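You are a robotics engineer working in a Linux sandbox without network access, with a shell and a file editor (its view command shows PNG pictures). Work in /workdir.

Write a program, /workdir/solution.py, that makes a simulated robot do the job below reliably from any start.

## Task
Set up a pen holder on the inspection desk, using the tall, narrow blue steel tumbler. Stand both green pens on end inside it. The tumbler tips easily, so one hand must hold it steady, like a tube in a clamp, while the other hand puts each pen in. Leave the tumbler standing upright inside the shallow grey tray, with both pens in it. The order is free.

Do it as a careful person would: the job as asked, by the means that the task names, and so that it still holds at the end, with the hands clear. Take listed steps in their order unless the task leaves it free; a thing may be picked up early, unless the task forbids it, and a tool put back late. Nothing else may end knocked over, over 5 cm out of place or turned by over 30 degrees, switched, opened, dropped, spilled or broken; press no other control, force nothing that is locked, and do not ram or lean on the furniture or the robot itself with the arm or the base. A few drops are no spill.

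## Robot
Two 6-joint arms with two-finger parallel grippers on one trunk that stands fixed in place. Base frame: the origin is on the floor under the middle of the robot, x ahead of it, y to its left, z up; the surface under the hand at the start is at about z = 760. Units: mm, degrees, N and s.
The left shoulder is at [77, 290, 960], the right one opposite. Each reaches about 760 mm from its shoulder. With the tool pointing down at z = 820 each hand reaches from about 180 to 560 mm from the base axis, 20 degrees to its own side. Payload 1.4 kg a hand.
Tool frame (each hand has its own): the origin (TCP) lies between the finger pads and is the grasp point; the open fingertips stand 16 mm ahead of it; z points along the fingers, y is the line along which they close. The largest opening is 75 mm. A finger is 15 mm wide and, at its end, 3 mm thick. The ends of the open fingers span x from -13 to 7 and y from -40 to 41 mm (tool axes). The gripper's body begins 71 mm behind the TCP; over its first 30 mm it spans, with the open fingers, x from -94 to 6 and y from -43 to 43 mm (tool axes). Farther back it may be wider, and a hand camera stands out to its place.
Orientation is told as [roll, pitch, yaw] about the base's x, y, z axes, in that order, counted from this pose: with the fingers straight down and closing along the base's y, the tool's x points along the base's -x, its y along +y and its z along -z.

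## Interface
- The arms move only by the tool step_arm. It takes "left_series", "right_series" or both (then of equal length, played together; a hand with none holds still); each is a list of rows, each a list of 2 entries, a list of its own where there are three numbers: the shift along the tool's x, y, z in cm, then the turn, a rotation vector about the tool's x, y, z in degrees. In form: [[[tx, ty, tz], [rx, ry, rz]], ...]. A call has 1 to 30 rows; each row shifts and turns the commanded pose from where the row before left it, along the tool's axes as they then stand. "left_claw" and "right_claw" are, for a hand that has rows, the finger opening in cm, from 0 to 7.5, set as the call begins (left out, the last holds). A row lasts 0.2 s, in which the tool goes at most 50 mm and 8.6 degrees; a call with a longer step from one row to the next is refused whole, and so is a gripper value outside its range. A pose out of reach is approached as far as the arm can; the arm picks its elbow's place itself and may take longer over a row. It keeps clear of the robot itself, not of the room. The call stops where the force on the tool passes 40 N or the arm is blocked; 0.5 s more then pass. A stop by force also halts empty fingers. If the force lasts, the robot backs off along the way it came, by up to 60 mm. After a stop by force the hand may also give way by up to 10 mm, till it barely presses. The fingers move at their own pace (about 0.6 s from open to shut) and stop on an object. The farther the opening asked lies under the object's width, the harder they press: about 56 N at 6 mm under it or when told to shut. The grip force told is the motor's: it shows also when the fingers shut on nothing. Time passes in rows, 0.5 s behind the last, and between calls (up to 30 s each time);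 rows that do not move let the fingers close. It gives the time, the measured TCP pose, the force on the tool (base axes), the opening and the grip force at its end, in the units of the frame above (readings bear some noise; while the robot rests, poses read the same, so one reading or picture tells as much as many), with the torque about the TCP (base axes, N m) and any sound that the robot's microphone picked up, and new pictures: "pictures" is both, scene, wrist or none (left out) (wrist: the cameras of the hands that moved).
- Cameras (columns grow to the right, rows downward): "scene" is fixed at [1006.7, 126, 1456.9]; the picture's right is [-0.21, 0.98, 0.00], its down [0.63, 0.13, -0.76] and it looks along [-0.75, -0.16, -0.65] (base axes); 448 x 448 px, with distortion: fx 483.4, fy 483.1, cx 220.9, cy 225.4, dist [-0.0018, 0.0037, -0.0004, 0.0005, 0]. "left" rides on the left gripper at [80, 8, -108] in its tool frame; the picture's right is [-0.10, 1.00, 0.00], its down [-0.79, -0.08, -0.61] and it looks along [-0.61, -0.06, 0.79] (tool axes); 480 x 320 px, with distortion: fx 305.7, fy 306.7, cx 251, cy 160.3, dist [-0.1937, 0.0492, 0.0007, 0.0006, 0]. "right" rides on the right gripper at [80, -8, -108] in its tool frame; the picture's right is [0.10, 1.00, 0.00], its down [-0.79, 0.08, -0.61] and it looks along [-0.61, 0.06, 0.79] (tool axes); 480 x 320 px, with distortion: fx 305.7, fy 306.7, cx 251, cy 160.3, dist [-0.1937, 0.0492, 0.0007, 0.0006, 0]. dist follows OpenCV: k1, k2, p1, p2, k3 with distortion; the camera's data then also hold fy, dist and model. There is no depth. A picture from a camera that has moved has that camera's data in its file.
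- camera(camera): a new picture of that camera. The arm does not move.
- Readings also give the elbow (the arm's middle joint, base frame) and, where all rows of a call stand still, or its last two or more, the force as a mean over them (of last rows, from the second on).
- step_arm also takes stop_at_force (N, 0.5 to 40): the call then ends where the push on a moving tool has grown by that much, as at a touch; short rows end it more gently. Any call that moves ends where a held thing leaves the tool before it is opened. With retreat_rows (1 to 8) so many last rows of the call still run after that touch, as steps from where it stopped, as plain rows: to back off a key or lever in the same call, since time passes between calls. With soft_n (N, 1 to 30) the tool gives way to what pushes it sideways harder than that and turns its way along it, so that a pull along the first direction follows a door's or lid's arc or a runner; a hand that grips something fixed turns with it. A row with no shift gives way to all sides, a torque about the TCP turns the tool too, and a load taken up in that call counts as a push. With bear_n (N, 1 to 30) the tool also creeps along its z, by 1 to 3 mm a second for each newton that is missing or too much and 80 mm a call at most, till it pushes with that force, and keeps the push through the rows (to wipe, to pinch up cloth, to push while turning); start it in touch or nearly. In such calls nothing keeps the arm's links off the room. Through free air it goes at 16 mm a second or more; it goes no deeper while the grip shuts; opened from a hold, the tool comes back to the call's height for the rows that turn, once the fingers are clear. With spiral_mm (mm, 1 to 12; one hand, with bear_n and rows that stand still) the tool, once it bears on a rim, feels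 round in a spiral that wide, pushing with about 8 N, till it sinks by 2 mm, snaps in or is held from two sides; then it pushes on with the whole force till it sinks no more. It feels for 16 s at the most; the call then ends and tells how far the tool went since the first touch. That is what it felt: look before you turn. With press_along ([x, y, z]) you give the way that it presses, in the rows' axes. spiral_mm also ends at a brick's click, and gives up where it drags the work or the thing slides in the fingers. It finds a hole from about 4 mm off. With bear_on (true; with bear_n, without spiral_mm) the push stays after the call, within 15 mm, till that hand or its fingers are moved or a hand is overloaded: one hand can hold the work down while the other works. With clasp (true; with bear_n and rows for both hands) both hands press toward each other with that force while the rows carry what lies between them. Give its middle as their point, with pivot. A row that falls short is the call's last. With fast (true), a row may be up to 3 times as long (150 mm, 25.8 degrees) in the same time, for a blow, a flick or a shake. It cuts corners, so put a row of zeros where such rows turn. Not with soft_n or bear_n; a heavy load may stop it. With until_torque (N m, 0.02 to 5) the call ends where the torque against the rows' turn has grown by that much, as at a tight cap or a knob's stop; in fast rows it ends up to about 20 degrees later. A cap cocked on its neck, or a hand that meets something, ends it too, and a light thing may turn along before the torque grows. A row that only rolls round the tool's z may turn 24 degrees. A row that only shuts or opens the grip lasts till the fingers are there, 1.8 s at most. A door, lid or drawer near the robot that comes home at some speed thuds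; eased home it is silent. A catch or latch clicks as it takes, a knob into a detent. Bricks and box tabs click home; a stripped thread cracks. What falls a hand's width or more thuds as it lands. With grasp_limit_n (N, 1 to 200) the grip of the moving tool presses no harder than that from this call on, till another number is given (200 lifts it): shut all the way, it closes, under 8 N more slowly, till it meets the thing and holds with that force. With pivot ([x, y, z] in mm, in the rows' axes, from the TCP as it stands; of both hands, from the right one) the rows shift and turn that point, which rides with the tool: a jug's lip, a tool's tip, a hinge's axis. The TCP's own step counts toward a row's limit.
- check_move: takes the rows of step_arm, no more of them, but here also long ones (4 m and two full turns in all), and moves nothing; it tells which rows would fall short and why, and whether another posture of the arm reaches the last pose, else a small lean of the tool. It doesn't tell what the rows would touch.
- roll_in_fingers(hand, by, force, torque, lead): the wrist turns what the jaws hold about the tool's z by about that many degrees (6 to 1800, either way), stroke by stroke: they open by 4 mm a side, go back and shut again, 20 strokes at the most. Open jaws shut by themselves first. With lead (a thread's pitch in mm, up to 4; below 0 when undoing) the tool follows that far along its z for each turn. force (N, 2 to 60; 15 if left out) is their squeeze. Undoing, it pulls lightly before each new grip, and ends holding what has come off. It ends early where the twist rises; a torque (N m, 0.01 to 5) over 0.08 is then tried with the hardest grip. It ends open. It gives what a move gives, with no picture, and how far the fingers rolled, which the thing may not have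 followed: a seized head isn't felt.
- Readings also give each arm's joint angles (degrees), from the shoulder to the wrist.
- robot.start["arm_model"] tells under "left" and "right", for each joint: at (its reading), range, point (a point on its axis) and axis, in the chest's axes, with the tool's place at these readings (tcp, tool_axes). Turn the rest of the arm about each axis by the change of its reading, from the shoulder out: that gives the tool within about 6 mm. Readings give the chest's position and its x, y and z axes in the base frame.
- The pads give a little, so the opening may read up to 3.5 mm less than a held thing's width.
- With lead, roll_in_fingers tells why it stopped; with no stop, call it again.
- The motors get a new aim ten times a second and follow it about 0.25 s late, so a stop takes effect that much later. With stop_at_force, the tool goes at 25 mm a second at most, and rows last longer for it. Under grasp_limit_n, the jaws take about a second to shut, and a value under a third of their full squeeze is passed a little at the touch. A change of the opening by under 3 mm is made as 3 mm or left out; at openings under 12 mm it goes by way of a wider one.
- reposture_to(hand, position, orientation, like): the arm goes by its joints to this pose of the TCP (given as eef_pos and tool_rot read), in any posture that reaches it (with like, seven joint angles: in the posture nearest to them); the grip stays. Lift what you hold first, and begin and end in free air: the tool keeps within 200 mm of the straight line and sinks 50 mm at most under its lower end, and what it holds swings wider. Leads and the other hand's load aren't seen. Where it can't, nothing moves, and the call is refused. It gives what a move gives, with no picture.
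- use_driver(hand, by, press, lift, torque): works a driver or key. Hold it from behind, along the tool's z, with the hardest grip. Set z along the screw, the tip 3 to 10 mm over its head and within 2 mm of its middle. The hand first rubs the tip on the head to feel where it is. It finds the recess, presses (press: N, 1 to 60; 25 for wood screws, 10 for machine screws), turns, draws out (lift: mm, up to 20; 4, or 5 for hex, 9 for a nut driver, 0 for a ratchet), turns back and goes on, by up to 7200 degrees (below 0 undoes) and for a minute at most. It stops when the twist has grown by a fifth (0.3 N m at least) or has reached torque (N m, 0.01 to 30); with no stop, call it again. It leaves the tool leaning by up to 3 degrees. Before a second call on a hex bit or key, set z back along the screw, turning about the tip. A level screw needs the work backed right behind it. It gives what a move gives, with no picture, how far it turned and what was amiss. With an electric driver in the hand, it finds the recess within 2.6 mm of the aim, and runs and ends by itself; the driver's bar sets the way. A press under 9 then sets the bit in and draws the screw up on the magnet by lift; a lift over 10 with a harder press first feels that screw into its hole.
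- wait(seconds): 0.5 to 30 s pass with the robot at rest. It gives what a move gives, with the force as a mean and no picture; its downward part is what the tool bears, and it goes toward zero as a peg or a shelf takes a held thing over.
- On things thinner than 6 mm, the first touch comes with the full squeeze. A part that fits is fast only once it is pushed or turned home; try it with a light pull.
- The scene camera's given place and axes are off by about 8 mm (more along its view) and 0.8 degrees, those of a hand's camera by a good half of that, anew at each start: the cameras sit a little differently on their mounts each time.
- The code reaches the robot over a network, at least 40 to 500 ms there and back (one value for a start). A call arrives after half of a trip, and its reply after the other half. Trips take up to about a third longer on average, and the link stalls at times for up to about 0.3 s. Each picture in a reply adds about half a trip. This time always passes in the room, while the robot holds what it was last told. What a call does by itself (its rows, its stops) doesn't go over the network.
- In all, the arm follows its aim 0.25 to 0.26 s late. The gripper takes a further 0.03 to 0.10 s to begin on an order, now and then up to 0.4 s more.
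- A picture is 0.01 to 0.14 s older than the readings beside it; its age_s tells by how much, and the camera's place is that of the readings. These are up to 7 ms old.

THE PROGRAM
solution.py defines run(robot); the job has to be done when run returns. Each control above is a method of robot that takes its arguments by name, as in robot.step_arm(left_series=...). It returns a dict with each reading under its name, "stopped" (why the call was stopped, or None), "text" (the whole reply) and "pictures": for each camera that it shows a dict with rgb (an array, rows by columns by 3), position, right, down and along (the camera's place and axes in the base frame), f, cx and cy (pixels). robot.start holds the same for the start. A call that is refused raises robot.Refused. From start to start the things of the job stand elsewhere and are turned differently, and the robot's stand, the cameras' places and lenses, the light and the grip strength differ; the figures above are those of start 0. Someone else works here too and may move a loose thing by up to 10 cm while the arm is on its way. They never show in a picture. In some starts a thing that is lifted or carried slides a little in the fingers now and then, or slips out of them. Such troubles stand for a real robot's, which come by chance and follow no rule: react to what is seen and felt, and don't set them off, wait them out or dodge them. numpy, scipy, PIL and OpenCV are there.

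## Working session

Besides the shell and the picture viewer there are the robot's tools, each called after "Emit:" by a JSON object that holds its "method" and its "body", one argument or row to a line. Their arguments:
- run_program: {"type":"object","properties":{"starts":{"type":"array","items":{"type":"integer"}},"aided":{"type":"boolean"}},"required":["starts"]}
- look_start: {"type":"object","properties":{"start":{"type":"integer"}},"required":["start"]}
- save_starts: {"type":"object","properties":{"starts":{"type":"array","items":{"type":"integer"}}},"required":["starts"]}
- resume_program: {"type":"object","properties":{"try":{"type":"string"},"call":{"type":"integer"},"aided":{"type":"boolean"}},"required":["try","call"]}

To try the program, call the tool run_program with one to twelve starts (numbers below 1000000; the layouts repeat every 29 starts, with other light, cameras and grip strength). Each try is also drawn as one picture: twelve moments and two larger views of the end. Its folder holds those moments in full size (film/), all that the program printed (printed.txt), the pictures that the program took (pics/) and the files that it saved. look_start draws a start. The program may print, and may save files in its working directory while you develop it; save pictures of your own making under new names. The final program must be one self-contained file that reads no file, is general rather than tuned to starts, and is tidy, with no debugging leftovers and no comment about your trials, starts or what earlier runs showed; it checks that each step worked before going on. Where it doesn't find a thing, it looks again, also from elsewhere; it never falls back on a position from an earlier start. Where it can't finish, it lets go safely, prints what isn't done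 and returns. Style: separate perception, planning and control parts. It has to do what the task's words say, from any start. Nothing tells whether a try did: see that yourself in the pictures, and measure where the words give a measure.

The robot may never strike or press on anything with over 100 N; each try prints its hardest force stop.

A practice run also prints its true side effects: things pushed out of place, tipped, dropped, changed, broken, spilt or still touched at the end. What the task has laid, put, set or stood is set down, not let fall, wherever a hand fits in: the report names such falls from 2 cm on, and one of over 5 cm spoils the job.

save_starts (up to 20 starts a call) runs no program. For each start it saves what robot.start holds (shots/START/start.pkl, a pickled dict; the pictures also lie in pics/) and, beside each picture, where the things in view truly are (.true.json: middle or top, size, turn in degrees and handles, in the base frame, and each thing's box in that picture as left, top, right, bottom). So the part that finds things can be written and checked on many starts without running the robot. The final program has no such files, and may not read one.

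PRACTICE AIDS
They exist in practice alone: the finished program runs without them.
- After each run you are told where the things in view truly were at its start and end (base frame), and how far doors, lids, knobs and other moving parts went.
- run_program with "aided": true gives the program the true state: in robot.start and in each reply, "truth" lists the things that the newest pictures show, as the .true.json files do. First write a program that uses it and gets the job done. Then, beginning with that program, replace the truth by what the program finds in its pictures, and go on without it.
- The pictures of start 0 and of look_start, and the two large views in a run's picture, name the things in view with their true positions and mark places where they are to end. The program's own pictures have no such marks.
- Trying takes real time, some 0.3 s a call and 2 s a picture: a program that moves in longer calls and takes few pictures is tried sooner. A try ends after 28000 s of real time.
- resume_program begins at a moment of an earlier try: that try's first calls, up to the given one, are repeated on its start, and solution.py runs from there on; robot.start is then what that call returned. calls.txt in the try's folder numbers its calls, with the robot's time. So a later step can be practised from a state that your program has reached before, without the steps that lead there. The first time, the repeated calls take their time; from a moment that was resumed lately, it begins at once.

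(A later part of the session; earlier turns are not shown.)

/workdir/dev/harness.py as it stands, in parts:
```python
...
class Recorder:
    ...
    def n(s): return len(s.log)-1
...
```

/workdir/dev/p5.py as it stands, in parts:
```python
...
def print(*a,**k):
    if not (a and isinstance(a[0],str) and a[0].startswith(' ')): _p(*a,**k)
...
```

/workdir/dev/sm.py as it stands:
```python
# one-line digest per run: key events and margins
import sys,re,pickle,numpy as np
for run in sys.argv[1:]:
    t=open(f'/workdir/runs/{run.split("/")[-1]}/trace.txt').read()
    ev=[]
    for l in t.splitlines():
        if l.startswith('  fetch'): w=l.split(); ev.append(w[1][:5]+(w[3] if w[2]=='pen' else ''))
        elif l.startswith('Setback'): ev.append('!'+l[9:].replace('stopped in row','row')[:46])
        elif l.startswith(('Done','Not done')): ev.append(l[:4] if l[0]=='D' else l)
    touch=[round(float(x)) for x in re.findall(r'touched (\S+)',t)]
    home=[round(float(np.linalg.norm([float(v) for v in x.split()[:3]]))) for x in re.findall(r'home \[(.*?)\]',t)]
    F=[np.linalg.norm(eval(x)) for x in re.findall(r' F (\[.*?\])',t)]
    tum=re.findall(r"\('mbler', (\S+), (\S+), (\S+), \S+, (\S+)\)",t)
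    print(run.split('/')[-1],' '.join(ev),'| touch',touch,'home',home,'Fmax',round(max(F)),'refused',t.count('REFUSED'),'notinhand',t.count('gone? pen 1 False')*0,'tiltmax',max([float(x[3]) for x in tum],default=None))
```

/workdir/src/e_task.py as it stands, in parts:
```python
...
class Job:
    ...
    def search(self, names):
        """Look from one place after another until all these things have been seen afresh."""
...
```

```bash
cd /workdir; python3 dev/sm.py runs/013_*; grep -v "settle\|pointing\|gone?" runs/013_start26/trace.txt | sed "s/ (' tray.*//" | cut -c1-200 | sed -n 1,215p
```

```text
013_start16 relay2 pick2 relay1 pick1 Done | touch [3, 2, 3, -1, 0, -2, -1, -1] home [2, 2] Fmax 8 refused 2 notinhand 0 tiltmax 2.0
013_start20 relay1 pick1 relay2 move pick2 Done | touch [-3, -2, -2, 0, 1, 1, 1, 1, 2] home [0, 0] Fmax 9 refused 1 notinhand 0 tiltmax 2.0
013_start22 relay1 pick1 relay2 pick2 Done | touch [4, 4, 6, 1, 2, 3, -1] home [1, 2] Fmax 9 refused 0 notinhand 0 tiltmax 1.0
013_start26 pick2 !row 6 (right hand): the held thing left the to relay1 pick1 !row 6 (right hand): the held thing left the to pick1 !the pen has missed the mouth. !the right hand did not arrive. pick2 !row 6 (right hand): the held thing left the to relay2 pick2 !the pen does not go in. !the pen does not go in. !row 14 (right hand): the held thing left the t pick1 !the pen is not where it was. relay2 pick2 !the pen does not go in. !the right hand did not arrive. pick2 !the fingers came down on something. pick2 !the fingers came down on something. pick2 !the pen does not go in. !the pen has missed the mouth. pick2 !the pen has missed the mouth. Not done: pen 1 is not in the tumbler; pen 2 is not in the tumbler; the tumbler does not stand in the tray. | touch [6, 1, 1, 1, 0, 9,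 4, 1, 3, 1, 1, 1, 3, 5, 10, 10, 8, 7, 3, 1] home [] Fmax 19 refused 11 notinhand 0 tiltmax 12.0
013_start28 relay2 pick2 relay1 pick1 Done | touch [-5, 1, 0, -4, -3, -1, -1] home [1, 2] Fmax 15 refused 0 notinhand 0 tiltmax 1.0
013_start4 pick2 !the pen is not where it was. relay1 pick1 pick2 Done | touch [1, 1, 2, -1, -7] home [1, 2] Fmax 7 refused 1 notinhand 0 tiltmax 1.0
  mount left [ 2.8 -4.3 -4.5 -0.2  0.   0.1] 0.9666666666666667
  mount right [-4.6  2.1  7.6 -0.2  0.   0.2] 1.0
      adopt tumbler [455. -26. 760.]
      fuse tumbler share 1.00/122 surprise 2 
      adopt tray [419.4 188.1 760. ]
      fuse tray share 0.97/62 surprise 1 
      adopt pen 1 [ 465.1 -255.2  765. ]
      fuse pen 1 share 1.00/36 surprise 2 
      adopt pen 2 [326.3 -44.9 765. ]
      fuse pen 2 share 0.94/34 surprise 5 
      fuse tumbler share 1.00/29 surprise 2 
      fuse tray share 1.00/54 surprise 6 
      fuse pen 2 share 1.00/36 surprise 15 
      fuse pen 1 share 1.00/36 surprise 3 
      fuse tumbler share 1.00/61 surprise 1 
      fuse pen 2 share 1.00/36 surprise 4 
      fuse pen 1 share 1.00/36 surprise 2 
    #1 r n9 {'right_claw': 3.6} t 4.0 [369.6, -380.6, 1069.4] F [0.4, 0.6, -0.4] w 36.0 0.1 
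    #2 l n15 {'left_claw': 7.5} t 7.6 [392.4, 124.0, 987.8] F [4.2, -2.5, 1.2] w 75.1 0.1 
    #3 camera left ('mbler', 459, -35, 850, -55, 0) ('pen', 489, -263, 765, 2, 0) ('pen', 325, -33, 765, 104, 0)
      fuse tumbler share 0.99/126 surprise 8 
      fuse pen 1 share 1.00/18 surprise 2 
      fuse pen 2 share 1.00/36 surprise 2 
    #4 l n8 {'left_claw': 7.5} t 10.5 [476.1, 76.5, 938.6] F [-5.2, 1.5, -0.7] w 75.1 0.0 
    #5 camera left ('mbler', 459, -35, 850, -55, 0) ('pen', 489, -263, 765, 2, 0) ('pen', 325, -33, 765, 104, 0)
      fuse tumbler share 0.96/90 surprise 8 
    #6 l n8  t 13.1 [463.7, 21.4, 888.8] F [1.2, 0.4, 2.6] w 75.1 0.0 
    #7 l n3  t 14.3 [458.5, 20.4, 881.5] F [2.5, 1.0, -0.2] w 75.1 0.0 
    #8 l n3  t 15.5 [456.8, 19.7, 881.5] F [-1.7, 0.0, -1.9] w 75.1 0.1 
    #9 l n3  t 16.7 [459.3, 19.2, 885.4] F [0.0, -0.3, -1.1] w 75.1 0.1 
    #10 camera left ('mbler', 459, -35, 850, -55, 0) ('pen', 489, -263, 765, 2, 0) ('pen', 325, -33, 765, 104, 0)
      fuse tumbler share 0.96/75 surprise 5 
    #11 l n4  t 18.4 [453.0, -9.4, 887.0] F [5.9, -1.1, -1.5] w 75.1 0.0 
    #12 camera left ('mbler', 459, -35, 850, -55, 0) ('pen', 489, -263, 765, 2, 0) ('pen', 325, -33, 765, 104, 0)
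      fuse tumbler share 0.96/73 surprise 4 
    #13 l n7  t 20.6 [447.1, -43.0, 886.6] F [4.6, -2.0, -1.6] w 75.1 0.0 
    #14 camera left ('mbler', 459, -35, 850, -55, 0) ('pen', 489, -263, 765, 2, 0) ('pen', 325, -33, 765, 104, 0)
    #15 l n6 {'grasp_limit_n': 12, 'left_claw': 0.0} t 23.4 [446.7, -43.5, 886.4] F [0.68, 0.11, 0.0] w 67.0 13.0 
    #16 l n2 {'grasp_limit_n': 200, 'left_claw': 0.0} t 24.4 [446.6, -43.7, 886.4] F [2.38, -0.11, -0.09] w 66.4 57.7 
    #17 camera scene ('mbler', 459, -35, 850, -55, 0) ('pen', 489, -263, 765, 2, 0) ('pen', 325, -33, 765, 104, 0)
      fuse tumbler share 0.93/40 surprise 3 
      fuse tray share 0.98/63 surprise 1 
      fuse pen 1 share 1.00/36 surprise 2 
      fuse pen 2 share 0.97/29 surprise 10 
  fetch pick pen 2 -6.564859402683383 {'pen 1': (array([ 465.9, -263.5,  765.2]), 2), 'pen 2': (array([327.2, -53.6, 765.7]), 104)}
    #18 r n17 {'right_claw': 3.6} t 28.9 [342.1, -87.7, 828.3] F [0.3, -0.5, 1.6] w 36.0 0.0 
    #19 r n3  t 30.1 [339.9, -84.9, 820.2] F [-0.2, -0.5, 0.6] w 36.0 0.0 
    #20 camera right ('mbler', 459, -35, 850, -55, 0) ('pen', 489, -263, 765, 2, 0) ('pen', 325, -33, 765, 104, 0)
      fuse pen 2 share 0.97/35 surprise 3 
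      offset 55.0 [-1.6 -3.5 -2.6  0.1  0.3  0.2]
    #21 r n5  t 32.0 [336.3, -84.2, 786.4] F [0.9, -2.0, 1.3] w 36.0 0.0 
    #22 camera right ('mbler', 459, -35, 850, -55, 0) ('pen', 489, -263, 765, 2, 0) ('pen', 325, -33, 765, 104, 0)
      fuse pen 2 share 1.00/32 surprise 1 
      offset 20 [ 1.1 -1.1 -1.6  0.2  0.2  0. ]
    #23 r n3  t 33.5 [334.8, -84.3, 776.8] F [0.3, -0.4, 2.1] w 36.0 0.0 
    #24 r n7 {'bear_n': 3} t 35.5 [334.4, -84.1, 773.4] F [-1.44, -1.5, 5.53] w 35.8 0.0 
      touched 5.822957231872124
    #25 camera right ('mbler', 459, -35, 850, -55, 0) ('pen', 489, -263, 765, 2, 0) ('pen', 325, -33, 765, 104, 0)
      fuse pen 2 share 1.00/32 surprise 2 
      offset 0 [ 2.   0.6  5.5  0.5 -1.  -0.1]
    #26 r n7 {'bear_n': 2, 'grasp_limit_n': 22, 'right_claw': 0.0} t 39.8 [336.7, -81.5, 772.9] F [-1.62, -1.66, 6.26] w 11.3 24.3 
    #27 r n6  t 42.1 [329.5, -84.1, 812.8] F [0.9, 0.7, -0.4] w 0.0 31.6 {'stopped': 'stopped in row 6 (right hand): the held thing left the tool; the commanded pose is now the measured one', 'heard':
Setback: stopped in row 6 (right hand): the held thing left the tool; the commanded pose is now the measured one.
    #28 r n2  t 43.1 [329.5, -84.1, 812.8] F [0.07, -0.07, -0.16] w 0.0 31.0 
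    #29 r n4 {'right_claw': 1.8} t 44.7 [329.6, -84.2, 812.8] F [0.14, -0.08, -0.05] w 18.0 0.1 
    #30 r n3  t 45.9 [329.6, -84.2, 812.8] F [-0.03, 0.07, -0.08] w 18.0 0.1 
    #31 camera scene ('mbler', 459, -35, 850, -55, 0) ('pen', 489, -263, 765, 2, 0) ('pen', 288, -144, 4, -79, 54)
      fuse tumbler share 0.63/39 surprise 1 
      fuse tray share 0.98/63 surprise 0 
      fuse pen 1 share 1.00/36 surprise 3 
    #32 camera scene ('mbler', 459, -35, 850, -55, 0) ('pen', 489, -263, 765, 2, 0) ('pen', 288, -144, 4, -79, 54)
      fuse tumbler share 0.62/38 surprise 1 
      fuse tray share 0.98/63 surprise 1 
      fuse pen 1 share 1.00/36 surprise 3 
  fetch relay pen 1 -22.581337376593133 {'pen 1': (array([ 466.1, -263.5,  765.2]), 2)}
    #33 r n19 {'right_claw': 3.6} t 51.6 [485.2, -260.9, 827.8] F [-2.7, -0.8, -0.1] w 36.0 0.1 
    #34 camera right ('mbler', 459, -35, 850, -55, 0) ('pen', 489, -263, 765, 2, 0) ('pen', 288, -144, 4, -79, 54)
      fuse pen 1 share 1.00/26 surprise 3 
      offset 55.0 [-3.8  0.5 -2.6  0.6  0.7  0.4]
    #35 r n5  t 53.5 [492.6, -260.3, 799.6] F [-0.6, -2.0, 1.3] w 36.0 0.1 
    #36 r n3  t 54.8 [489.2, -261.3, 794.7] F [0.4, -0.6, 1.1] w 36.0 0.0 
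    #37 camera right ('mbler', 459, -35, 850, -55, 0) ('pen', 489, -263, 765, 2, 0) ('pen', 288, -144, 4, -79, 54)
      fuse pen 1 share 1.00/30 surprise 2 
      offset 20 [-0.1 -0.4 -0.8 -0.2  0.1 -0.1]
    #38 r n3  t 56.3 [490.4, -261.1, 785.5] F [0.4, -0.6, 2.1] w 36.0 0.0 
    #39 r n3  t 57.5 [487.4, -261.0, 781.0] F [0.5, 0.4, 1.7] w 36.0 0.0 
    #40 r n3  t 58.7 [487.2, -261.3, 781.0] F [-0.1, 0.3, 0.6] w 36.0 0.1 
    #41 r n7 {'bear_n': 3} t 60.7 [488.9, -261.2, 776.0] F [-2.71, -0.24, 3.59] w 36.0 0.1 
    #42 r n7 {'bear_n': 3} t 62.7 [488.9, -261.0, 775.9] F [-3.05, -0.45, 6.01] w 36.0 0.1 
      touched 0.5731637705231378
    #43 camera right ('mbler', 459, -35, 850, -55, 0) ('pen', 489, -263, 765, 2, 0) ('pen', 288, -144, 4, -79, 54)
      fuse pen 1 share 1.00/32 surprise 3 
      offset 0 [-0.3 -0.4  0.5 -0.1 -0.  -0.5]
    #44 r n7 {'bear_n': 2, 'grasp_limit_n': 22, 'right_claw': 0.0} t 67.4 [491.3, -262.4, 775.8] F [-0.85, -0.14, 5.83] w 9.0 37.0 
    #45 r n4  t 68.8 [483.5, -263.3, 777.8] F [0.8, -0.6, -2.5] w 8.6 35.8 
    #46 r n15  t 72.4 [457.2, -234.1, 807.0] F [3.6, 0.0, -0.9] w 8.6 36.3 
    #47 r n4  t 73.8 [453.7, -232.3, 796.5] F [-0.8, -0.8, 1.8] w 8.8 36.3 
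    #48 r n3  t 75.1 [448.3, -233.2, 783.8] F [-1.6, -0.4, 1.8] w 8.6 36.1 
    #49 r n7 {'bear_n': 2} t 77.1 [449.7, -232.7, 776.3] F [-0.05, -0.38, 3.72] w 8.6 35.6 
    #50 r n7 {'bear_n': 2} t 79.2 [449.7, -232.6, 776.2] F [-1.51, -0.72, 5.15] w 8.6 36.3 
      touched 0.5284697205316888
    #51 r n4 {'right_claw': 3.6} t 81.2 [449.9, -233.0, 776.6] F [0.08, -0.15, 0.18] w 35.6 0.0 
    #52 r n7  t 83.2 [443.1, -234.1, 823.5] F [-0.4, -0.2, -1.6] w 35.8 0.2 
    #53 camera scene ('mbler', 459, -35, 850, -55, 0) ('pen', 450, -235, 765, 80, 18) ('pen', 288, -144, 4, -79, 54)
      fuse tumbler share 0.95/38 surprise 1 
      fuse tray share 0.98/63 surprise 0 
      fuse pen 1 share 1.00/31 surprise 3 
  fetch pick pen 1 -5.973444156814505 {'pen 1': (array([ 446.8, -254.8,  765. ]), 81)}
    #54 r n30 {'right_claw': 3.6} t 90.2 [447.8, -286.8, 838.5] F [0.2, 0.8, 1.3] w 35.8 0.2 
    #55 r n3 {'right_claw': 3.6} t 91.5 [447.6, -285.7, 834.2] F [-2.5, 0.5, 0.8] w 35.8 0.0 
    #56 r n3  t 92.7 [445.3, -288.7, 830.4] F [-0.2, 0.1, 1.9] w 35.8 0.1 
    #57 camera right ('mbler', 459, -35, 850, -55, 0) ('pen', 450, -235, 765, 80, 18) ('pen', 288, -144, 4, -79, 54)
      fuse pen 1 share 1.00/36 surprise 2 
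      offset 55.0 [-1.  -7.8  3.8 -0.6 -0.6  0.1]
    #58 r n5  t 94.5 [437.3, -286.6, 792.0] F [-0.7, -0.1, 2.9] w 35.8 0.1 
    #59 camera right ('mbler', 459, -35, 850, -55, 0) ('pen', 450, -235, 765, 80, 18) ('pen', 288, -144, 4, -79, 54)
      fuse pen 1 share 1.00/32 surprise 2 
      offset 20 [-0.4  0.3  0.1  0.5 -0.3 -0.2]
    #60 r n3  t 96.0 [437.8, -286.7, 780.9] F [-0.1, 0.0, 1.2] w 35.8 0.1 
    #61 r n7 {'bear_n': 3} t 98.1 [437.5, -286.6, 772.9] F [-1.24, 0.29, 4.39] w 35.8 0.1 
    #62 r n7 {'bear_n': 3} t 100.1 [437.4, -286.3, 772.6] F [-3.13, 0.49, 6.25] w 35.8 0.0 
      touched 0.7640143039715213
    #63 camera right ('mbler', 459, -35, 850, -55, 0) ('pen', 450, -235, 765, 80, 18) ('pen', 288, -144, 4, -79, 54)
      fuse pen 1 share 1.00/28 surprise 2 
      offset 0 [-1.1 -0.   0.5  0.2 -1.5 -0.7]
    #64 r n7 {'bear_n': 2, 'grasp_limit_n': 22, 'right_claw': 0.0} t 104.2 [435.9, -285.7, 772.2] F [-0.32, -2.18, 5.97] w 11.9 20.0 
    #65 r n6  t 106.5 [432.1, -285.6, 808.0] F [0.9, 0.0, 0.0] w 0.0 45.6 {'stopped': 'stopped in row 6 (right hand): the held thing left the tool; the commanded pose is now the measured one'}
Setback: stopped in row 6 (right hand): the held thing left the tool; the commanded pose is now the measured one.
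    #66 r n2  t 107.5 [432.1, -285.6, 808.1] F [0.22, -0.14, 0.14] w 0.0 45.7 
    #67 r n4 {'right_claw': 1.8} t 109.1 [432.2, -285.5, 808.1] F [-0.46, -0.01, 0.11] w 18.0 0.0 
    #68 r n4  t 110.5 [429.2, -284.3, 822.3] F [0.5, 0.1, -1.6] w 18.0 0.0 
    #69 camera scene ('mbler', 459, -35, 850, -55, 0) ('pen', 441, -241, 765, 81, 18) ('pen', 288, -144, 4, -79, 54)
      fuse tumbler share 0.95/38 surprise 1 
      fuse tray share 0.98/63 surprise 0 
      adopt pen 1 [ 438.  -259.3  765. ]
      fuse pen 1 share 1.00/36 surprise 1 
    #70 camera scene ('mbler', 459, -35, 850, -55, 0) ('pen', 441, -241, 765, 81, 18) ('pen', 288, -144, 4, -79, 54)
      fuse tumbler share 0.95/38 surprise 1 
      fuse tray share 0.98/63 surprise 1 
      fuse pen 1 share 1.00/36 surprise 2 
  fetch pick pen 1 -5.9292366084267565 {'pen 1': (array([ 437.9, -259.5,  765. ]), 82)}
    #71 r n3 {'right_claw': 3.6} t 112.5 [430.3, -289.3, 829.0] F [2.6, -0.3, -1.8] w 36.0 0.0 
    #72 camera right ('mbler', 459, -35, 850, -55, 0) ('pen', 441, -241, 765, 81, 18) ('pen', 288, -144, 4, -79, 54)
      fuse pen 1 share 1.00/36 surprise 2 
      offset 55.0 [ 4.1 -0.8  1.6  0.1 -0.4  0.7]
    #73 r n5  t 114.3 [434.4, -294.8, 801.9] F [0.1, 0.0, 1.7] w 36.0 0.2 
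    #74 r n3  t 115.5 [428.7, -293.7, 791.0] F [-2.5, 1.2, 1.7] w 36.0 0.0 
    #75 camera right ('mbler', 459, -35, 850, -55, 0) ('pen', 441, -241, 765, 81, 18) ('pen', 288, -144, 4, -79, 54)
      fuse pen 1 share 1.00/32 surprise 2 
      offset 20 [-0.6 -0.3 -1.9  0.4  0.  -0.2]
    #76 r n3  t 117.0 [429.9, -294.3, 782.7] F [0.4, -0.1, 1.1] w 36.0 0.1 
    #77 r n3  t 118.2 [427.9, -293.7, 780.8] F [1.4, -0.5, 1.1] w 36.0 0.0 
    #78 r n7 {'bear_n': 3} t 120.2 [427.9, -293.5, 772.9] F [-1.76, 0.58, 4.53] w 36.0 0.3 
    #79 r n7 {'bear_n': 3} t 122.3 [427.9, -293.0, 772.8] F [-2.1, -0.21, 6.04] w 36.0 0.3 
      touched -0.11616325065097044
    #80 camera right ('mbler', 459, -35, 850, -55, 0) ('pen', 441, -241, 765, 81, 18) ('pen', 288, -144, 4, -79, 54)
      fuse pen 1 share 1.00/29 surprise 3 
      offset 0 [-0.8  0.8 -0.3 -0.1 -0.8 -0.6]
    #81 r n7 {'bear_n': 2, 'grasp_limit_n': 22, 'right_claw': 0.0} t 127.0 [424.5, -292.1, 772.5] F [-3.19, -1.16, 6.22] w 11.7 21.2 
    #82 r n6  t 128.8 [422.9, -291.3, 810.3] F [0.8, -1.6, -2.5] w 11.5 20.1 
    #83 r n30  t 135.5 [434.3, -148.4, 957.1] F [6.5, -0.3, -1.3] w 11.5 20.2 
    #84 r n3  t 136.8 [436.3, -138.1, 968.6] F [2.0, -0.3, -1.8] w 11.5 21.0 
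    #85 camera right ('mbler', 459, -35, 850, -55, 0) ('pen', 438, -128, 916, -2, 91) ('pen', 288, -144, 4, -79, 54)
      fuse tumbler share 0.98/46 surprise 3 
      fuse pen 1 share 1.00/30 surprise 8 
      in hand right [ 0.2 -2.   1.6  0.5  0.  -0.8] [ 439.9 -126.1  915. ] [   0.6   -2.8 -100. ]
    #86 camera scene ('mbler', 459, -35, 850, -55, 0) ('pen', 438, -128, 916, -2, 91) ('pen', 288, -144, 4, -79, 54)
      fuse tumbler share 0.93/38 surprise 1 
      fuse pen 1 share 1.00/21 surprise 63 REFUSED
      fuse pen 1 share 1.00/21 surprise 18 
      in hand scene [-21.3  -1.5  -8.3   0.3  24.4   0.3] [ 437.  -130.6  941.4] [ -9.7 -43.4 -89.6]
    #87 r n7  t 139.8 [442.6, -145.5, 1055.9] F [2.4, 0.1, 0.7] w 11.5 21.1 
    #88 r n9  t 142.2 [454.2, -56.6, 1052.5] F [-4.6, -2.3, -2.7] w 11.5 21.0 
    #89 r n3  t 143.5 [458.4, -51.8, 1053.1] F [-4.3, -2.3, -0.8] w 11.7 20.9 
    #90 camera right ('mbler', 459, -35, 850, -55, 0) ('pen', 460, -24, 1009, 76, 111) ('pen', 288, -144, 4, -79, 54)
      fuse pen 1 share 0.88/28 surprise 21 
      in hand right [-4.1 -2.  -5.4  0.7 26.9 -1.5] [ 456.4  -32.7 1019.8] [  1.3  -4.5 -99.9]
    #91 camera scene ('mbler', 459, -35, 850, -55, 0) ('pen', 460, -24, 1009, 76, 111) ('pen', 288, -144, 4, -79, 54)
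      fuse tumbler share 0.95/39 surprise 1 
      fuse pen 1 share 1.00/34 surprise 12 
      in hand scene [-2.5 -2.1 -5.4  0.6 24.5 -1.1] [ 459.5  -31.7 1016.5] [  -0.7   -0.6 -100. ]
    #92 r n4  t 145.8 [460.1, -50.8, 1065.0] F [-4.5, -1.0, -3.9] w 11.7 21.0 
    #93 r n3  t 147.0 [459.6, -53.5, 1067.5] F [-1.1, 0.5, -2.1] w 11.7 21.2 
    #94 camera right ('mbler', 459, -35, 850, -55, 0) ('pen', 459, -26, 1023, 75, 109) ('pen', 288, -144, 4, -79, 54)
      fuse pen 1 share 1.00/27 surprise 3 
      in hand right [-1.3 -2.2 -3.6  0.8 24.4 -1.6] [ 460.7  -32.  1030. ] [   1.2   -0.2 -100. ]
    #95 camera scene ('mbler', 459, -35, 850, -55, 0) ('pen', 459, -26, 1023, 75, 109) ('pen', 288, -144, 4, -79, 54)
      fuse tumbler share 0.95/38 surprise 1 
      fuse pen 1 share 1.00/36 surprise 8 
      in hand scene [ 2.6 -2.2 -1.1  0.6 17.  -1.3] [ 461.2  -26.4 1025.1] [  2.   12.6 -99.2]
    #96 r n4  t 149.3 [456.7, -55.0, 1085.0] F [-2.5, -0.1, -0.9] w 11.7 21.2 
    #97 r n3  t 150.6 [457.9, -54.0, 1079.7] F [-4.6, 0.6, -2.0] w 11.7 21.2 
    #98 camera right ('mbler', 459, -35, 850, -55, 0) ('pen', 459, -34, 1032, 70, 102) ('pen', 288, -144, 4, -79, 54)
      fuse pen 1 share 1.00/26 surprise 2 
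      in hand right [ 1.1 -2.2 -1.7  0.6 16.6 -1.4] [ 458.1  -34.  1035.1] [   0.5    0.4 -100. ]
    #99 camera scene ('mbler', 459, -35, 850, -55, 0) ('pen', 459, -34, 1032, 70, 102) ('pen', 288, -144, 4, -79, 54)
      fuse tumbler share 0.95/38 surprise 1 
      fuse pen 1 share 1.00/35 surprise 5 
      in hand scene [ 2.2 -2.3 -3.   0.6 14.7 -1.4] [ 459.3  -36.3 1034. ] [  1.4   4.  -99.9]
    #100 r n7  t 153.5 [459.3, -50.4, 1035.9] F [-0.3, -0.9, 1.0] w 11.7 21.4 
    #101 camera right ('mbler', 459, -35, 850, -55, 0) ('pen', 460, -32, 988, 71, 100) ('pen', 288, -144, 4, -79, 54)
      fuse pen 1 share 1.00/27 surprise 3 
      in hand right [ 2.1 -2.4 -3.   0.7 14.6 -1.5] [460.5 -34.6 989.6] [  -0.2    0.1 -100. ]
    #102 camera scene ('mbler', 459, -35, 850, -55, 0) ('pen', 460, -32, 988, 71, 100) ('pen', 288, -144, 4, -79, 54)
      fuse tumbler share 0.95/38 surprise 1 
      fuse pen 1 share 1.00/26 surprise 62 REFUSED
      fuse pen 1 share 1.00/26 surprise 23 
      in hand scene [-14.7  -2.1  -8.2   0.9  35.4  -0.1] [ 457.9  -41.1 1008.1] [-11.  -34.5 -93.2]
Setback: the pen has missed the mouth.
    #103 r n2  t 155.4 [459.2, -50.4, 1035.7] F [0.4, -0.86, 1.74] w 11.7 21.3 
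    #104 r n6  t 157.2 [460.6, -48.6, 1086.7] F [-3.3, -0.4, -1.2] w 11.7 21.0 
    #105 camera scene ('mbler', 459, -35, 850, -55, 0) ('pen', 461, -30, 1038, 73, 100) ('pen', 288, -144, 4, -79, 54)
      fuse tumbler share 0.95/38 surprise 1 
      fuse tray share 0.97/62 surprise 0 
    #106 r n12  t 160.5 [382.3, -129.3, 966.8] F [3.6, -1.2, -0.8] w 11.7 21.1 
```

View /workdir/runs/013_start26/film.png

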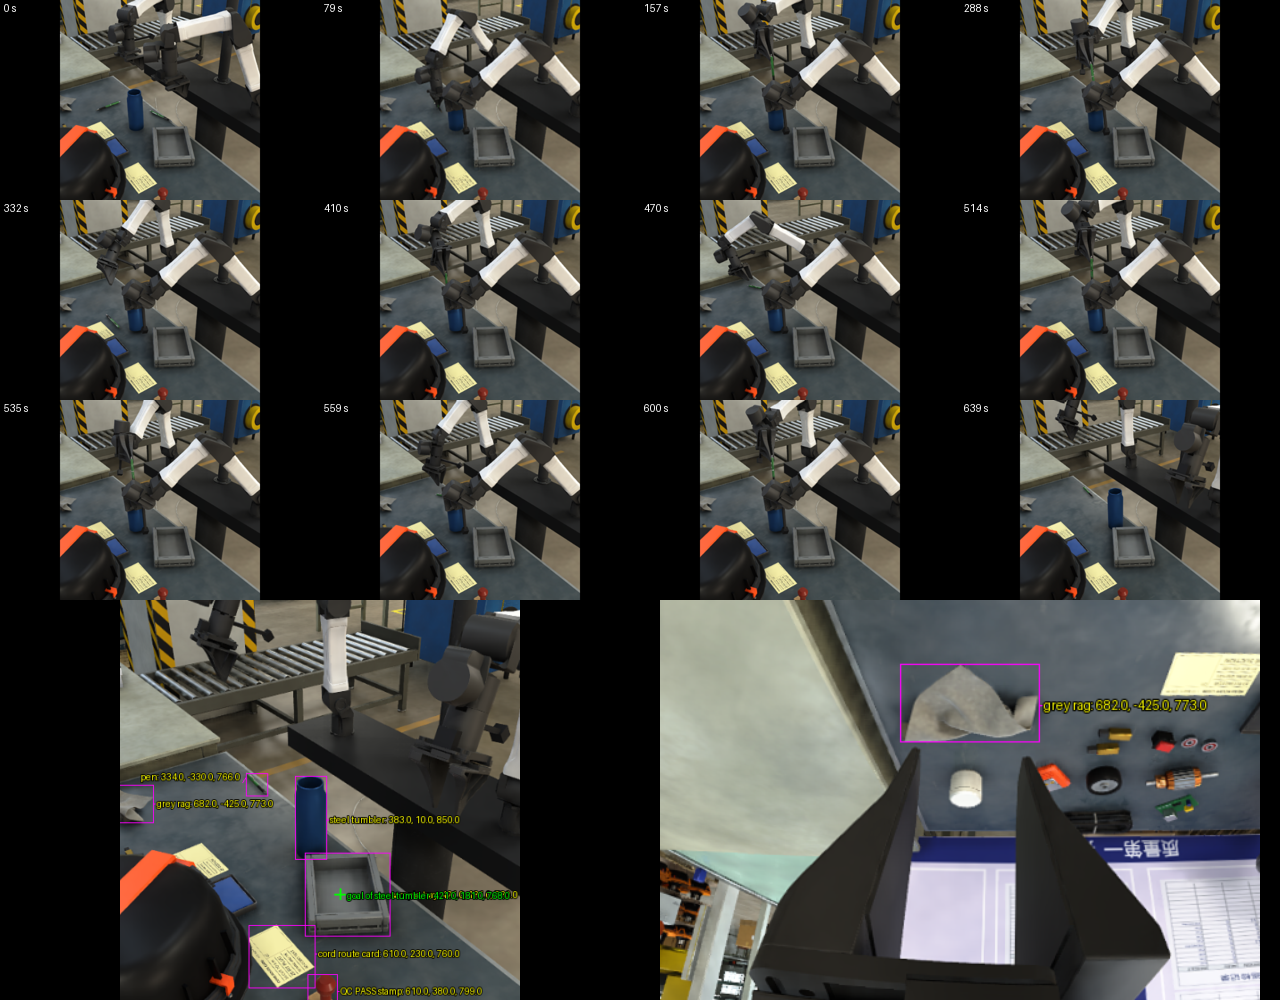

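```bash
cd /workdir; cat dev/rp.py; grep -v "settle\|pointing\|gone?\|fuse t" runs/013_start26/trace.txt | sed "s/ (' tray.*//; s/ ('pen', 288, -144, 4, -79, 54)//" | cut -c1-170 | awk '/#106 /,/#135 /' | grep -v "fuse\|offset"; grep -v "pointing\|gone?\|fuse t" runs/013_start26/trace.txt | sed "s/ (' tray.*//; s/ ('pen', 288, -144, 4, -79, 54)//" | cut -c1-170 | awk '/#165 /,/#214 /' | grep -v "fuse\|offset\|settle"
```

```text
# replay: rp.py RUN cols scale call... ; draws believed (red) and matched (yellow) outlines
exec(open('/workdir/dev/lib.py').read())
import copy
_C={}
def load(run):
    if run not in _C:
        _C.clear();_C[run]=(pickle.load(open(f'/workdir/runs/{run}/log.pkl','rb')),pickle.load(open(f'/workdir/runs/{run}/states.pkl','rb')))
    return _C[run]
def restore(run,i,src=None):
    L,S=load(run);src=src or L[i][1]['camera'];st=copy.deepcopy(S[(i,src)])
    class R: start=L[0][2]
    body=Body(R);b=body.belief;body.reading=st['reading']
    for k in('mean','cov','anchors','carriers','read_joints'): setattr(b,k,st[k])
    eyes=Eyes.__new__(Eyes);eyes.body=body;eyes.belief=b;eyes.mounts=st['mounts'];eyes.pointing=st['pointing']
    data=L[i][2]['pictures'][src]
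    return eyes,eyes.view(src,data),data
SH={'tumbler':Tumbler,'tray':Tray,'pen 1':Pen,'pen 2':Pen}
def draw(run,i,sc=1,names=None,src=None):
    eyes,v,data=restore(run,i,src);b=eyes.belief
    im=cv2.resize((255*(data['rgb'][...,::-1]/255.)**0.7).astype(np.uint8),None,fx=sc,fy=sc,interpolation=cv2.INTER_CUBIC)
    pt=lambda u:tuple(((u+.5)*sc-.5).round().astype(int).tolist());pic=v.picture;r=1
    for n in list(b.anchors):
        if names and not any(k in n for k in names): continue
        sh=SH[n];P=inv(v.camera())@b.pose(n);pts=transform(P,sh.outline(position(inv(P)))[0])
        for u,s in zip(pic.pixels(pts),pic.shows(pts)): cv2.circle(im,pt(u),r if s else 0,(0,0,255),-1)
        m=fit_shape(pic,sh,P)
        if m is not None:
            print(i,n,'share %.2f/%d merit %.2f'%(m.share,m.count,sh.merit(pic,m)),difference(v.camera()@m.pose,b.pose(n)))
            for u in m.pixels: cv2.circle(im,pt(u),r,(0,255,255),-1)
    return im
if __name__=='__main__':
    run=sys.argv[1];sc=float(sys.argv[3]);ids=[int(a) for a in sys.argv[4:] if a.isdigit()];names=[a for a in sys.argv[4:] if not a.isdigit()]
    mont([draw(run,i,sc,names) for i in ids],'/workdir/pics/m1.png',int(sys.argv[2]),1.0,ids)
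    #106 r n12  t 160.5 [382.3, -129.3, 966.8] F [3.6, -1.2, -0.8] w 11.7 21.1 
    #107 camera right ('mbler', 459, -35, 850, -55, 0) ('pen', 404, -104, 927, 41, 119)
      in hand right [-9.3 -2.1 -4.3  0.6 38.8 -1.9] [ 396.3 -112.6  939.9] [ -1.3  -7.  -99.7]
    #108 camera scene ('mbler', 459, -35, 850, -55, 0) ('pen', 403, -104, 927, 41, 119)
      in hand scene [-12.2  -2.   -5.6   0.2  59.8  -2.8] [ 388.  -120.8  944.5] [-20.9 -36.1 -90.9]
    #109 r n7  t 162.6 [382.8, -128.1, 993.0] F [1.5, -0.6, 0.5] w 11.7 21.1 {'right hand out of reach, approached as far as the arm can': 'row 3 (row 3: joint 4 at its e
Setback: the right hand did not arrive.
    #110 r n2  t 163.6 [382.7, -128.0, 992.9] F [1.32, -0.83, 0.24] w 11.7 21.1 
    #111 r n3  t 164.8 [382.7, -128.0, 992.9] F [1.42, -1.15, 0.52] w 11.7 21.4 
    #112 camera scene ('mbler', 459, -35, 850, -55, 0) ('pen', 406, -99, 958, 44, 125)
    #113 r n16  t 169.5 [394.4, -292.6, 845.5] F [-1.8, 1.1, 1.1] w 11.0 28.4 
    #114 r n5  t 171.6 [388.6, -296.7, 809.6] F [-2.2, 0.0, 2.7] w 9.0 41.4 
    #115 r n4  t 173.1 [391.4, -294.7, 799.1] F [-0.4, -0.7, 4.1] w 9.0 41.5 
    #116 r n3  t 174.3 [390.6, -295.1, 794.2] F [-0.7, -0.5, 5.9] w 8.8 42.1 
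    #117 r n7 {'bear_n': 2} t 176.3 [390.6, -295.2, 793.1] F [-0.52, -0.87, 5.2] w 8.8 42.2 
      touched 9.143344189011145
    #118 r n4 {'right_claw': 3.6} t 177.9 [385.0, -296.2, 786.8] F [-0.28, -0.52, 2.43] w 35.8 0.2 
    #119 r n7  t 180.0 [380.6, -295.5, 843.1] F [0.3, -1.1, -2.4] w 35.8 0.1 
    #120 camera scene ('mbler', 459, -35, 850, -55, 0) ('pen', 449, -262, 764, 63, 54)
      adopt pen 2 [ 439.6 -280.8  765. ]
  fetch pick pen 2 -17.262404477464774 {'pen 1': (array([ 390.9, -296.7,  765. ]), -120), 'pen 2': (array([ 439.6, -280.9,  765. ]), 64)}
    #121 r n30 {'right_claw': 3.6} t 187.0 [421.5, -307.1, 831.0] F [-4.4, 4.0, 2.7] w 35.8 0.1 
    #122 r n2 {'right_claw': 3.6} t 188.0 [423.8, -309.2, 829.8] F [-3.1, 2.0, 1.6] w 35.8 0.0 
    #123 camera right ('mbler', 459, -35, 850, -55, 0) ('pen', 449, -262, 764, 63, 54)
    #124 r n5  t 189.9 [420.4, -312.4, 791.9] F [1.0, 0.7, 1.4] w 35.8 0.1 
    #125 r n3  t 191.1 [419.2, -310.9, 789.0] F [-0.4, 0.4, 1.5] w 35.8 0.0 
    #126 camera right ('mbler', 459, -35, 850, -55, 0) ('pen', 449, -262, 764, 63, 54)
    #127 r n3  t 192.6 [419.0, -309.0, 779.9] F [-3.5, 1.0, 1.3] w 35.8 0.1 
    #128 r n3  t 193.8 [422.6, -309.2, 779.4] F [-2.6, 0.9, 0.9] w 35.8 0.1 
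    #129 r n7 {'bear_n': 3} t 195.8 [421.9, -308.7, 774.4] F [-5.18, 1.01, 5.14] w 35.8 0.2 
    #130 r n7 {'bear_n': 3} t 197.8 [421.9, -308.8, 774.3] F [-5.74, 0.71, 6.69] w 35.6 0.1 
      touched 3.8969184397644767
    #131 camera right ('mbler', 459, -35, 850, -55, 0) ('pen', 449, -262, 764, 63, 54)
    #132 r n7 {'bear_n': 2, 'grasp_limit_n': 22, 'right_claw': 0.0} t 202.2 [426.6, -310.4, 772.7] F [-3.49, -0.31, 6.21] w 11.3 18.3 
    #133 r n6  t 204.3 [422.6, -306.7, 812.0] F [0.3, 0.4, -1.1] w 0.0 45.3 {'stopped': 'stopped in row 6 (right hand): the held thing left the tool; the commanded pose i
Setback: stopped in row 6 (right hand): the held thing left the tool; the commanded pose is now the measured one.
    #134 r n2  t 205.3 [422.5, -306.7, 812.0] F [0.1, -0.29, -0.42] w 0.0 45.7 
    #135 r n4 {'right_claw': 1.8} t 206.9 [422.5, -306.9, 812.0] F [0.16, -0.27, -0.15] w 18.0 0.0 
    #165 r n3  t 258.6 [425.7, -368.9, 791.7] F [-0.7, 0.1, 2.0] w 36.5 0.2 
    #166 camera right ('mbler', 459, -35, 850, -55, 0) ('pen', 455, -323, 765, 62, 18)
    #167 r n3  t 260.1 [426.7, -368.2, 781.1] F [-0.7, 0.0, 1.8] w 36.5 0.1 
    #168 r n7 {'bear_n': 3} t 262.1 [426.4, -368.3, 772.3] F [-2.15, 0.34, 4.87] w 36.5 0.0 
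    #169 r n7 {'bear_n': 3} t 264.1 [426.5, -368.4, 772.1] F [-3.91, 0.42, 6.8] w 36.5 0.5 
      touched 0.9961594201961361
    #170 camera right ('mbler', 459, -35, 850, -55, 0) ('pen', 455, -323, 765, 62, 18)
    #171 r n7 {'bear_n': 2, 'grasp_limit_n': 22, 'right_claw': 0.0} t 268.8 [424.7, -366.1, 771.8] F [-3.63, 0.19, 6.31] w 11.7 21.1 
    #172 r n6  t 270.6 [420.8, -363.4, 808.9] F [1.0, -1.0, -3.2] w 11.7 20.9 
    #173 r n30  t 277.4 [430.8, -165.2, 945.2] F [-1.4, -0.3, -2.2] w 11.5 20.4 
    #174 r n5  t 279.2 [431.5, -137.3, 967.2] F [4.2, 0.3, -0.6] w 11.5 20.6 
    #175 camera right ('mbler', 459, -35, 850, -55, 0) ('pen', 434, -127, 913, 2, 91)
      in hand right [ 1.2 -1.7  1.9  0.6 -0.5 -0.8] [ 433.  -126.8  912.6] [   1.3   -2.3 -100. ]
    #176 camera scene ('mbler', 459, -35, 850, -55, 0) ('pen', 434, -127, 913, 2, 91)
      in hand scene [-13.5  -1.4 -11.8   0.5  32.4  -0.2] [ 427.3 -140.3  937.1] [-15.  -54.5 -82.5]
    #177 r n8  t 282.3 [440.7, -142.0, 1071.5] F [0.1, 0.8, 2.1] w 11.5 20.6 
    #178 r n9  t 284.8 [460.3, -55.6, 1049.7] F [-3.2, -4.1, 1.2] w 11.5 20.4 
    #179 r n3  t 286.0 [462.6, -50.7, 1051.8] F [-3.8, -3.6, -1.1] w 11.5 20.8 
    #180 r n3  t 287.3 [462.7, -49.7, 1052.3] F [-3.6, -3.8, -1.1] w 11.5 20.3 
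    #181 camera right ('mbler', 462, -31, 850, -54, 0) ('pen', 468, -18, 1010, 71, 117)
      in hand right [-11.7  -2.   -8.7   0.9  32.7  -2.3] [ 459.2  -31.8 1027.9] [   1.    -1.7 -100. ]
    #182 camera scene ('mbler', 462, -31, 850, -54, 0) ('pen', 468, -18, 1010, 71, 117)
      in hand scene [-6.3 -2.2 -9.   0.8 31.8 -1.9] [ 467.1  -27.  1017.1] [ -3.7  -0.6 -99.9]
    #183 r n4  t 289.6 [458.2, -50.1, 1066.0] F [3.6, 0.9, -0.6] w 11.5 20.4 
    #184 r n3  t 290.8 [454.9, -55.8, 1073.3] F [4.7, 1.4, 0.5] w 11.5 20.6 
    #185 r n3  t 292.0 [454.3, -57.1, 1073.3] F [2.8, 1.2, 0.8] w 11.5 20.8 
    #186 camera right ('mbler', 462, -32, 850, -54, 0) ('pen', 461, -26, 1031, 63, 116)
      in hand right [-3.6 -2.4 -4.6  1.  32.2 -2.7] [ 462.3  -31.1 1037.8] [  4.1  -0.4 -99.9]
    #187 camera scene ('mbler', 462, -32, 850, -54, 0) ('pen', 461, -26, 1031, 63, 116)
      in hand scene [-0.3 -2.4 -2.   1.  27.9 -2.6] [ 462.5  -26.3 1033.5] [  5.4   7.  -99.6]
    #188 r n7  t 294.9 [445.8, -60.3, 1047.2] F [-1.3, 0.1, 4.7] w 11.5 20.6 
Setback: the pen does not go in.
    #189 r n2  t 295.9 [445.8, -60.4, 1047.2] F [-1.38, 0.05, 4.49] w 11.5 20.1 
    #190 r n9  t 298.3 [449.2, -60.1, 1115.8] F [-0.2, 0.1, -2.4] w 11.5 20.9 
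    #191 camera scene ('mbler', 462, -32, 850, -54, 0) ('pen', 451, -32, 1071, 74, 111)
    #192 r n11  t 301.5 [403.8, -155.0, 979.1] F [2.7, -1.6, -0.6] w 11.5 21.0 
    #193 camera right ('mbler', 462, -32, 850, -54, 0) ('pen', 415, -128, 936, 55, 114)
      in hand right [-1.6 -2.6 -2.2  1.1 27.4 -2.9] [ 416.9 -129.8  937.1] [   2.2    1.1 -100. ]
    #194 camera scene ('mbler', 462, -32, 850, -54, 0) ('pen', 415, -128, 936, 55, 114)
      in hand scene [-8.8 -2.4 -6.6  1.1 41.5 -3. ] [ 411.2 -139.7  947.7] [ -6.7 -20.8 -97.6]
    #195 r n7  t 304.4 [405.8, -144.7, 1054.1] F [-1.1, -0.1, -1.4] w 11.5 21.2 
    #196 r n9  t 306.8 [451.3, -59.8, 1060.3] F [-3.4, -1.7, 0.6] w 11.5 21.4 
    #197 r n3  t 308.0 [451.8, -57.1, 1058.4] F [-3.1, -2.9, -0.3] w 11.5 20.7 
    #198 camera right ('mbler', 462, -32, 850, -54, 0) ('pen', 464, -25, 1020, 59, 121)
      in hand right [-8.  -2.1 -3.9  1.1 41.  -3.3] [ 461.4  -32.  1032.6] [   1.4    0.3 -100. ]
    #199 camera scene ('mbler', 462, -32, 850, -54, 0) ('pen', 464, -25, 1020, 59, 121)
      in hand scene [-1.9 -2.3 -4.2  1.1 38.7 -3.6] [ 464.2  -29.9 1021.2] [  3.1   2.5 -99.9]
    #200 r n3  t 310.1 [448.1, -57.5, 1061.1] F [1.2, -1.2, -2.8] w 11.5 20.1 
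    #201 r n3  t 311.4 [449.8, -58.8, 1071.7] F [1.5, 1.1, -1.4] w 11.5 20.6 
    #202 camera right ('mbler', 462, -32, 850, -54, 0) ('pen', 461, -27, 1032, 59, 119)
      in hand right [-4.1 -2.3 -3.5  1.1 35.6 -3.6] [ 462.2  -31.3 1035.5] [  2.5   4.6 -99.9]
    #203 camera scene ('mbler', 462, -32, 850, -54, 0) ('pen', 461, -27, 1032, 59, 119)
      in hand scene [-2.  -2.3 -2.9  1.2 34.5 -3.7] [ 462.1  -30.3 1033.1] [  4.2   6.  -99.7]
    #204 r n7  t 314.3 [449.0, -60.2, 1039.8] F [2.0, -0.1, 2.2] w 11.5 20.3 
    #205 camera right ('mbler', 462, -32, 850, -54, 0) ('pen', 460, -30, 999, 58, 116)
      in hand right [-3.6 -2.4 -2.4  1.2 32.6 -3.6] [ 461.1  -32.6 1000.9] [  3.8   4.4 -99.8]
    #206 camera scene ('mbler', 462, -32, 850, -54, 0) ('pen', 460, -30, 999, 58, 116)
      in hand scene [-9.9 -2.2 -6.1  1.2 44.4 -3.7] [ 457.2  -40.6 1007. ] [ -5.  -14.  -98.9]
    #207 r n8  t 317.3 [449.4, -57.6, 1004.5] F [-0.8, -1.5, 8.1] w 11.7 21.0 
    #208 r n5  t 319.0 [451.5, -55.3, 1002.3] F [-4.6, -2.5, 14.4] w 11.7 21.2 
    #209 r n4  t 320.5 [454.8, -55.5, 999.7] F [-4.8, -3.7, 17.6] w 11.9 21.1 
Setback: the pen does not go in.
    #210 r n2  t 321.5 [455.1, -55.7, 999.6] F [-6.01, -2.98, 16.84] w 11.9 21.8 
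    #211 r n10  t 324.2 [448.5, -61.7, 1017.8] F [1.3, 0.0, -2.7] w 11.5 20.8 
    #212 camera scene ('mbler', 462, -33, 851, -54, 1) ('pen', 460, -24, 980, 70, 118)
    #213 r n30  t 328.5 [474.9, -224.4, 909.5] F [0.0, 0.1, 0.0] w 0.0 36.3 {'stopped': 'stopped in row 14 (right hand): the held thing left the tool; the commanded pose 
Setback: stopped in row 14 (right hand): the held thing left the tool; the commanded pose is now the measured one.
    #214 r n2  t 329.5 [474.9, -224.4, 909.5] F [-0.2, 0.02, -0.17] w 0.0 36.9 
```

```bash
cd /workdir; cat > dev/gr.py <<'E'
# all pen grasps: width, force, pen roll before, what followed
import glob,re
for f in sorted(glob.glob('/workdir/runs/0*/trace.txt')):
    L=[l for l in open(f).read().splitlines() if l.startswith(('    #','Setback','  fetch'))]
    kind=''
    for i,l in enumerate(L):
        if l.startswith('  fetch'): kind=l.split()[1]
        if "'grasp_limit_n': 22" in l or (' r n' in l and 'grasp_limit_n' in l):
            w,fo=re.search(r' w (\S+) (\S+)',l).groups()
            out='ok'
            for m in L[i+1:i+45]:
                if 'right_claw' in m: break
                g=re.search(r'#\d+ r n.* w (\S+) ',m)
                if g and float(g.group(1))<4: out='LOST@'+m.split()[0];break
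            print(f.split('/')[-2][0:3]+'_'+f.split('start')[-1].split('/')[0],l.split()[0],kind[:4],w,fo,out,end=' ; ')
    print()
E
python3 dev/gr.py
```

```text
008_0 #28  8.9 28.8 ok ; 008_0 #52  10.2 25.9 ok ; 008_0 #92  9.0 28.8 ok ; 008_0 #135  9.4 31.0 ok ; 
009_1 #41  11.3 20.5 LOST@#42 ; 009_1 #59  11.3 19.5 ok ; 009_1 #99  11.3 20.1 ok ; 
009_10 #34  11.4 21.8 ok ; 009_10 #74  11.4 21.9 LOST@#75 ; 009_10 #90  9.1 30.4 ok ; 
009_2 #51  8.9 31.2 ok ; 009_2 #73  11.9 21.3 ok ; 009_2 #152  8.9 30.7 ok ; 009_2 #175  9.2 25.4 ok ; 
009_21 #32  11.4 20.7 ok ; 009_21 #80  8.6 27.5 ok ; 009_21 #104  11.4 22.6 ok ; 
012_1 #30 pick 10.4 24.6 ok ; 012_1 #71 rela 9.3 19.7 ok ; 012_1 #90 pick 10.1 21.6 ok ; 
012_10 #32 pick 11.4 22.8 LOST@#34 ; 012_10 #51 pick 9.0 30.7 LOST@#52 ; 012_10 #67 pick 9.1 25.8 ok ; 012_10 #115 pick 11.4 20.7 LOST@#116 ; 012_10 #133 pick 9.0 36.9 ok ; 
012_13 #44 rela 9.1 24.1 ok ; 012_13 #64 pick 11.2 20.7 ok ; 012_13 #107 rela 9.0 31.7 ok ; 012_13 #128 pick 11.8 20.5 ok ; 
012_3 #30 rela 9.1 23.5 ok ; 012_3 #51 pick 10.3 23.8 ok ; 012_3 #87 rela 8.7 30.1 ok ; 012_3 #107 pick 11.8 18.8 ok ; 
013_16 #35 rela 8.8 27.5 ok ; 013_16 #54 pick 9.0 26.4 ok ; 013_16 #97 rela 8.6 31.4 ok ; 013_16 #119 pick 11.4 19.2 ok ; 
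013_20 #32 rela 9.2 20.2 ok ; 013_20 #52 pick 11.6 21.7 ok ; 013_20 #95 rela 11.9 19.8 ok ; 013_20 #132 pick 11.3 18.3 ok ; 
013_22 #27 rela 8.8 37.6 ok ; 013_22 #53 pick 9.0 31.9 ok ; 013_22 #91 rela 8.8 30.1 ok ; 013_22 #112 pick 11.9 21.6 ok ; 
013_26 #26 pick 11.3 24.3 LOST@#27 ; 013_26 #44 rela 9.0 37.0 ok ; 013_26 #64 pick 11.9 20.0 LOST@#65 ; 013_26 #81 pick 11.7 21.2 ok ; 013_26 #132 pick 11.3 18.3 LOST@#133 ; 013_26 #150 rela 8.3 38.1 ok ; 013_26 #171 pick 11.7 21.1 LOST@#213 ; 013_26 #236 rela 8.6 27.7 ok ; 013_26 #258 pick 9.4 20.5 ok ; 013_26 #331 pick 8.8 32.5 ok ; 013_26 #387 pick 9.2 33.3 ok ; 
013_28 #33 rela 9.0 32.1 ok ; 013_28 #55 pick 11.9 19.7 ok ; 013_28 #95 rela 9.0 31.7 ok ; 013_28 #116 pick 11.5 20.5 ok ; 
013_4 #42 rela 9.1 19.8 ok ; 013_4 #61 pick 11.8 19.9 ok ; 013_4 #98 pick 11.3 23.9 ok ; 
```

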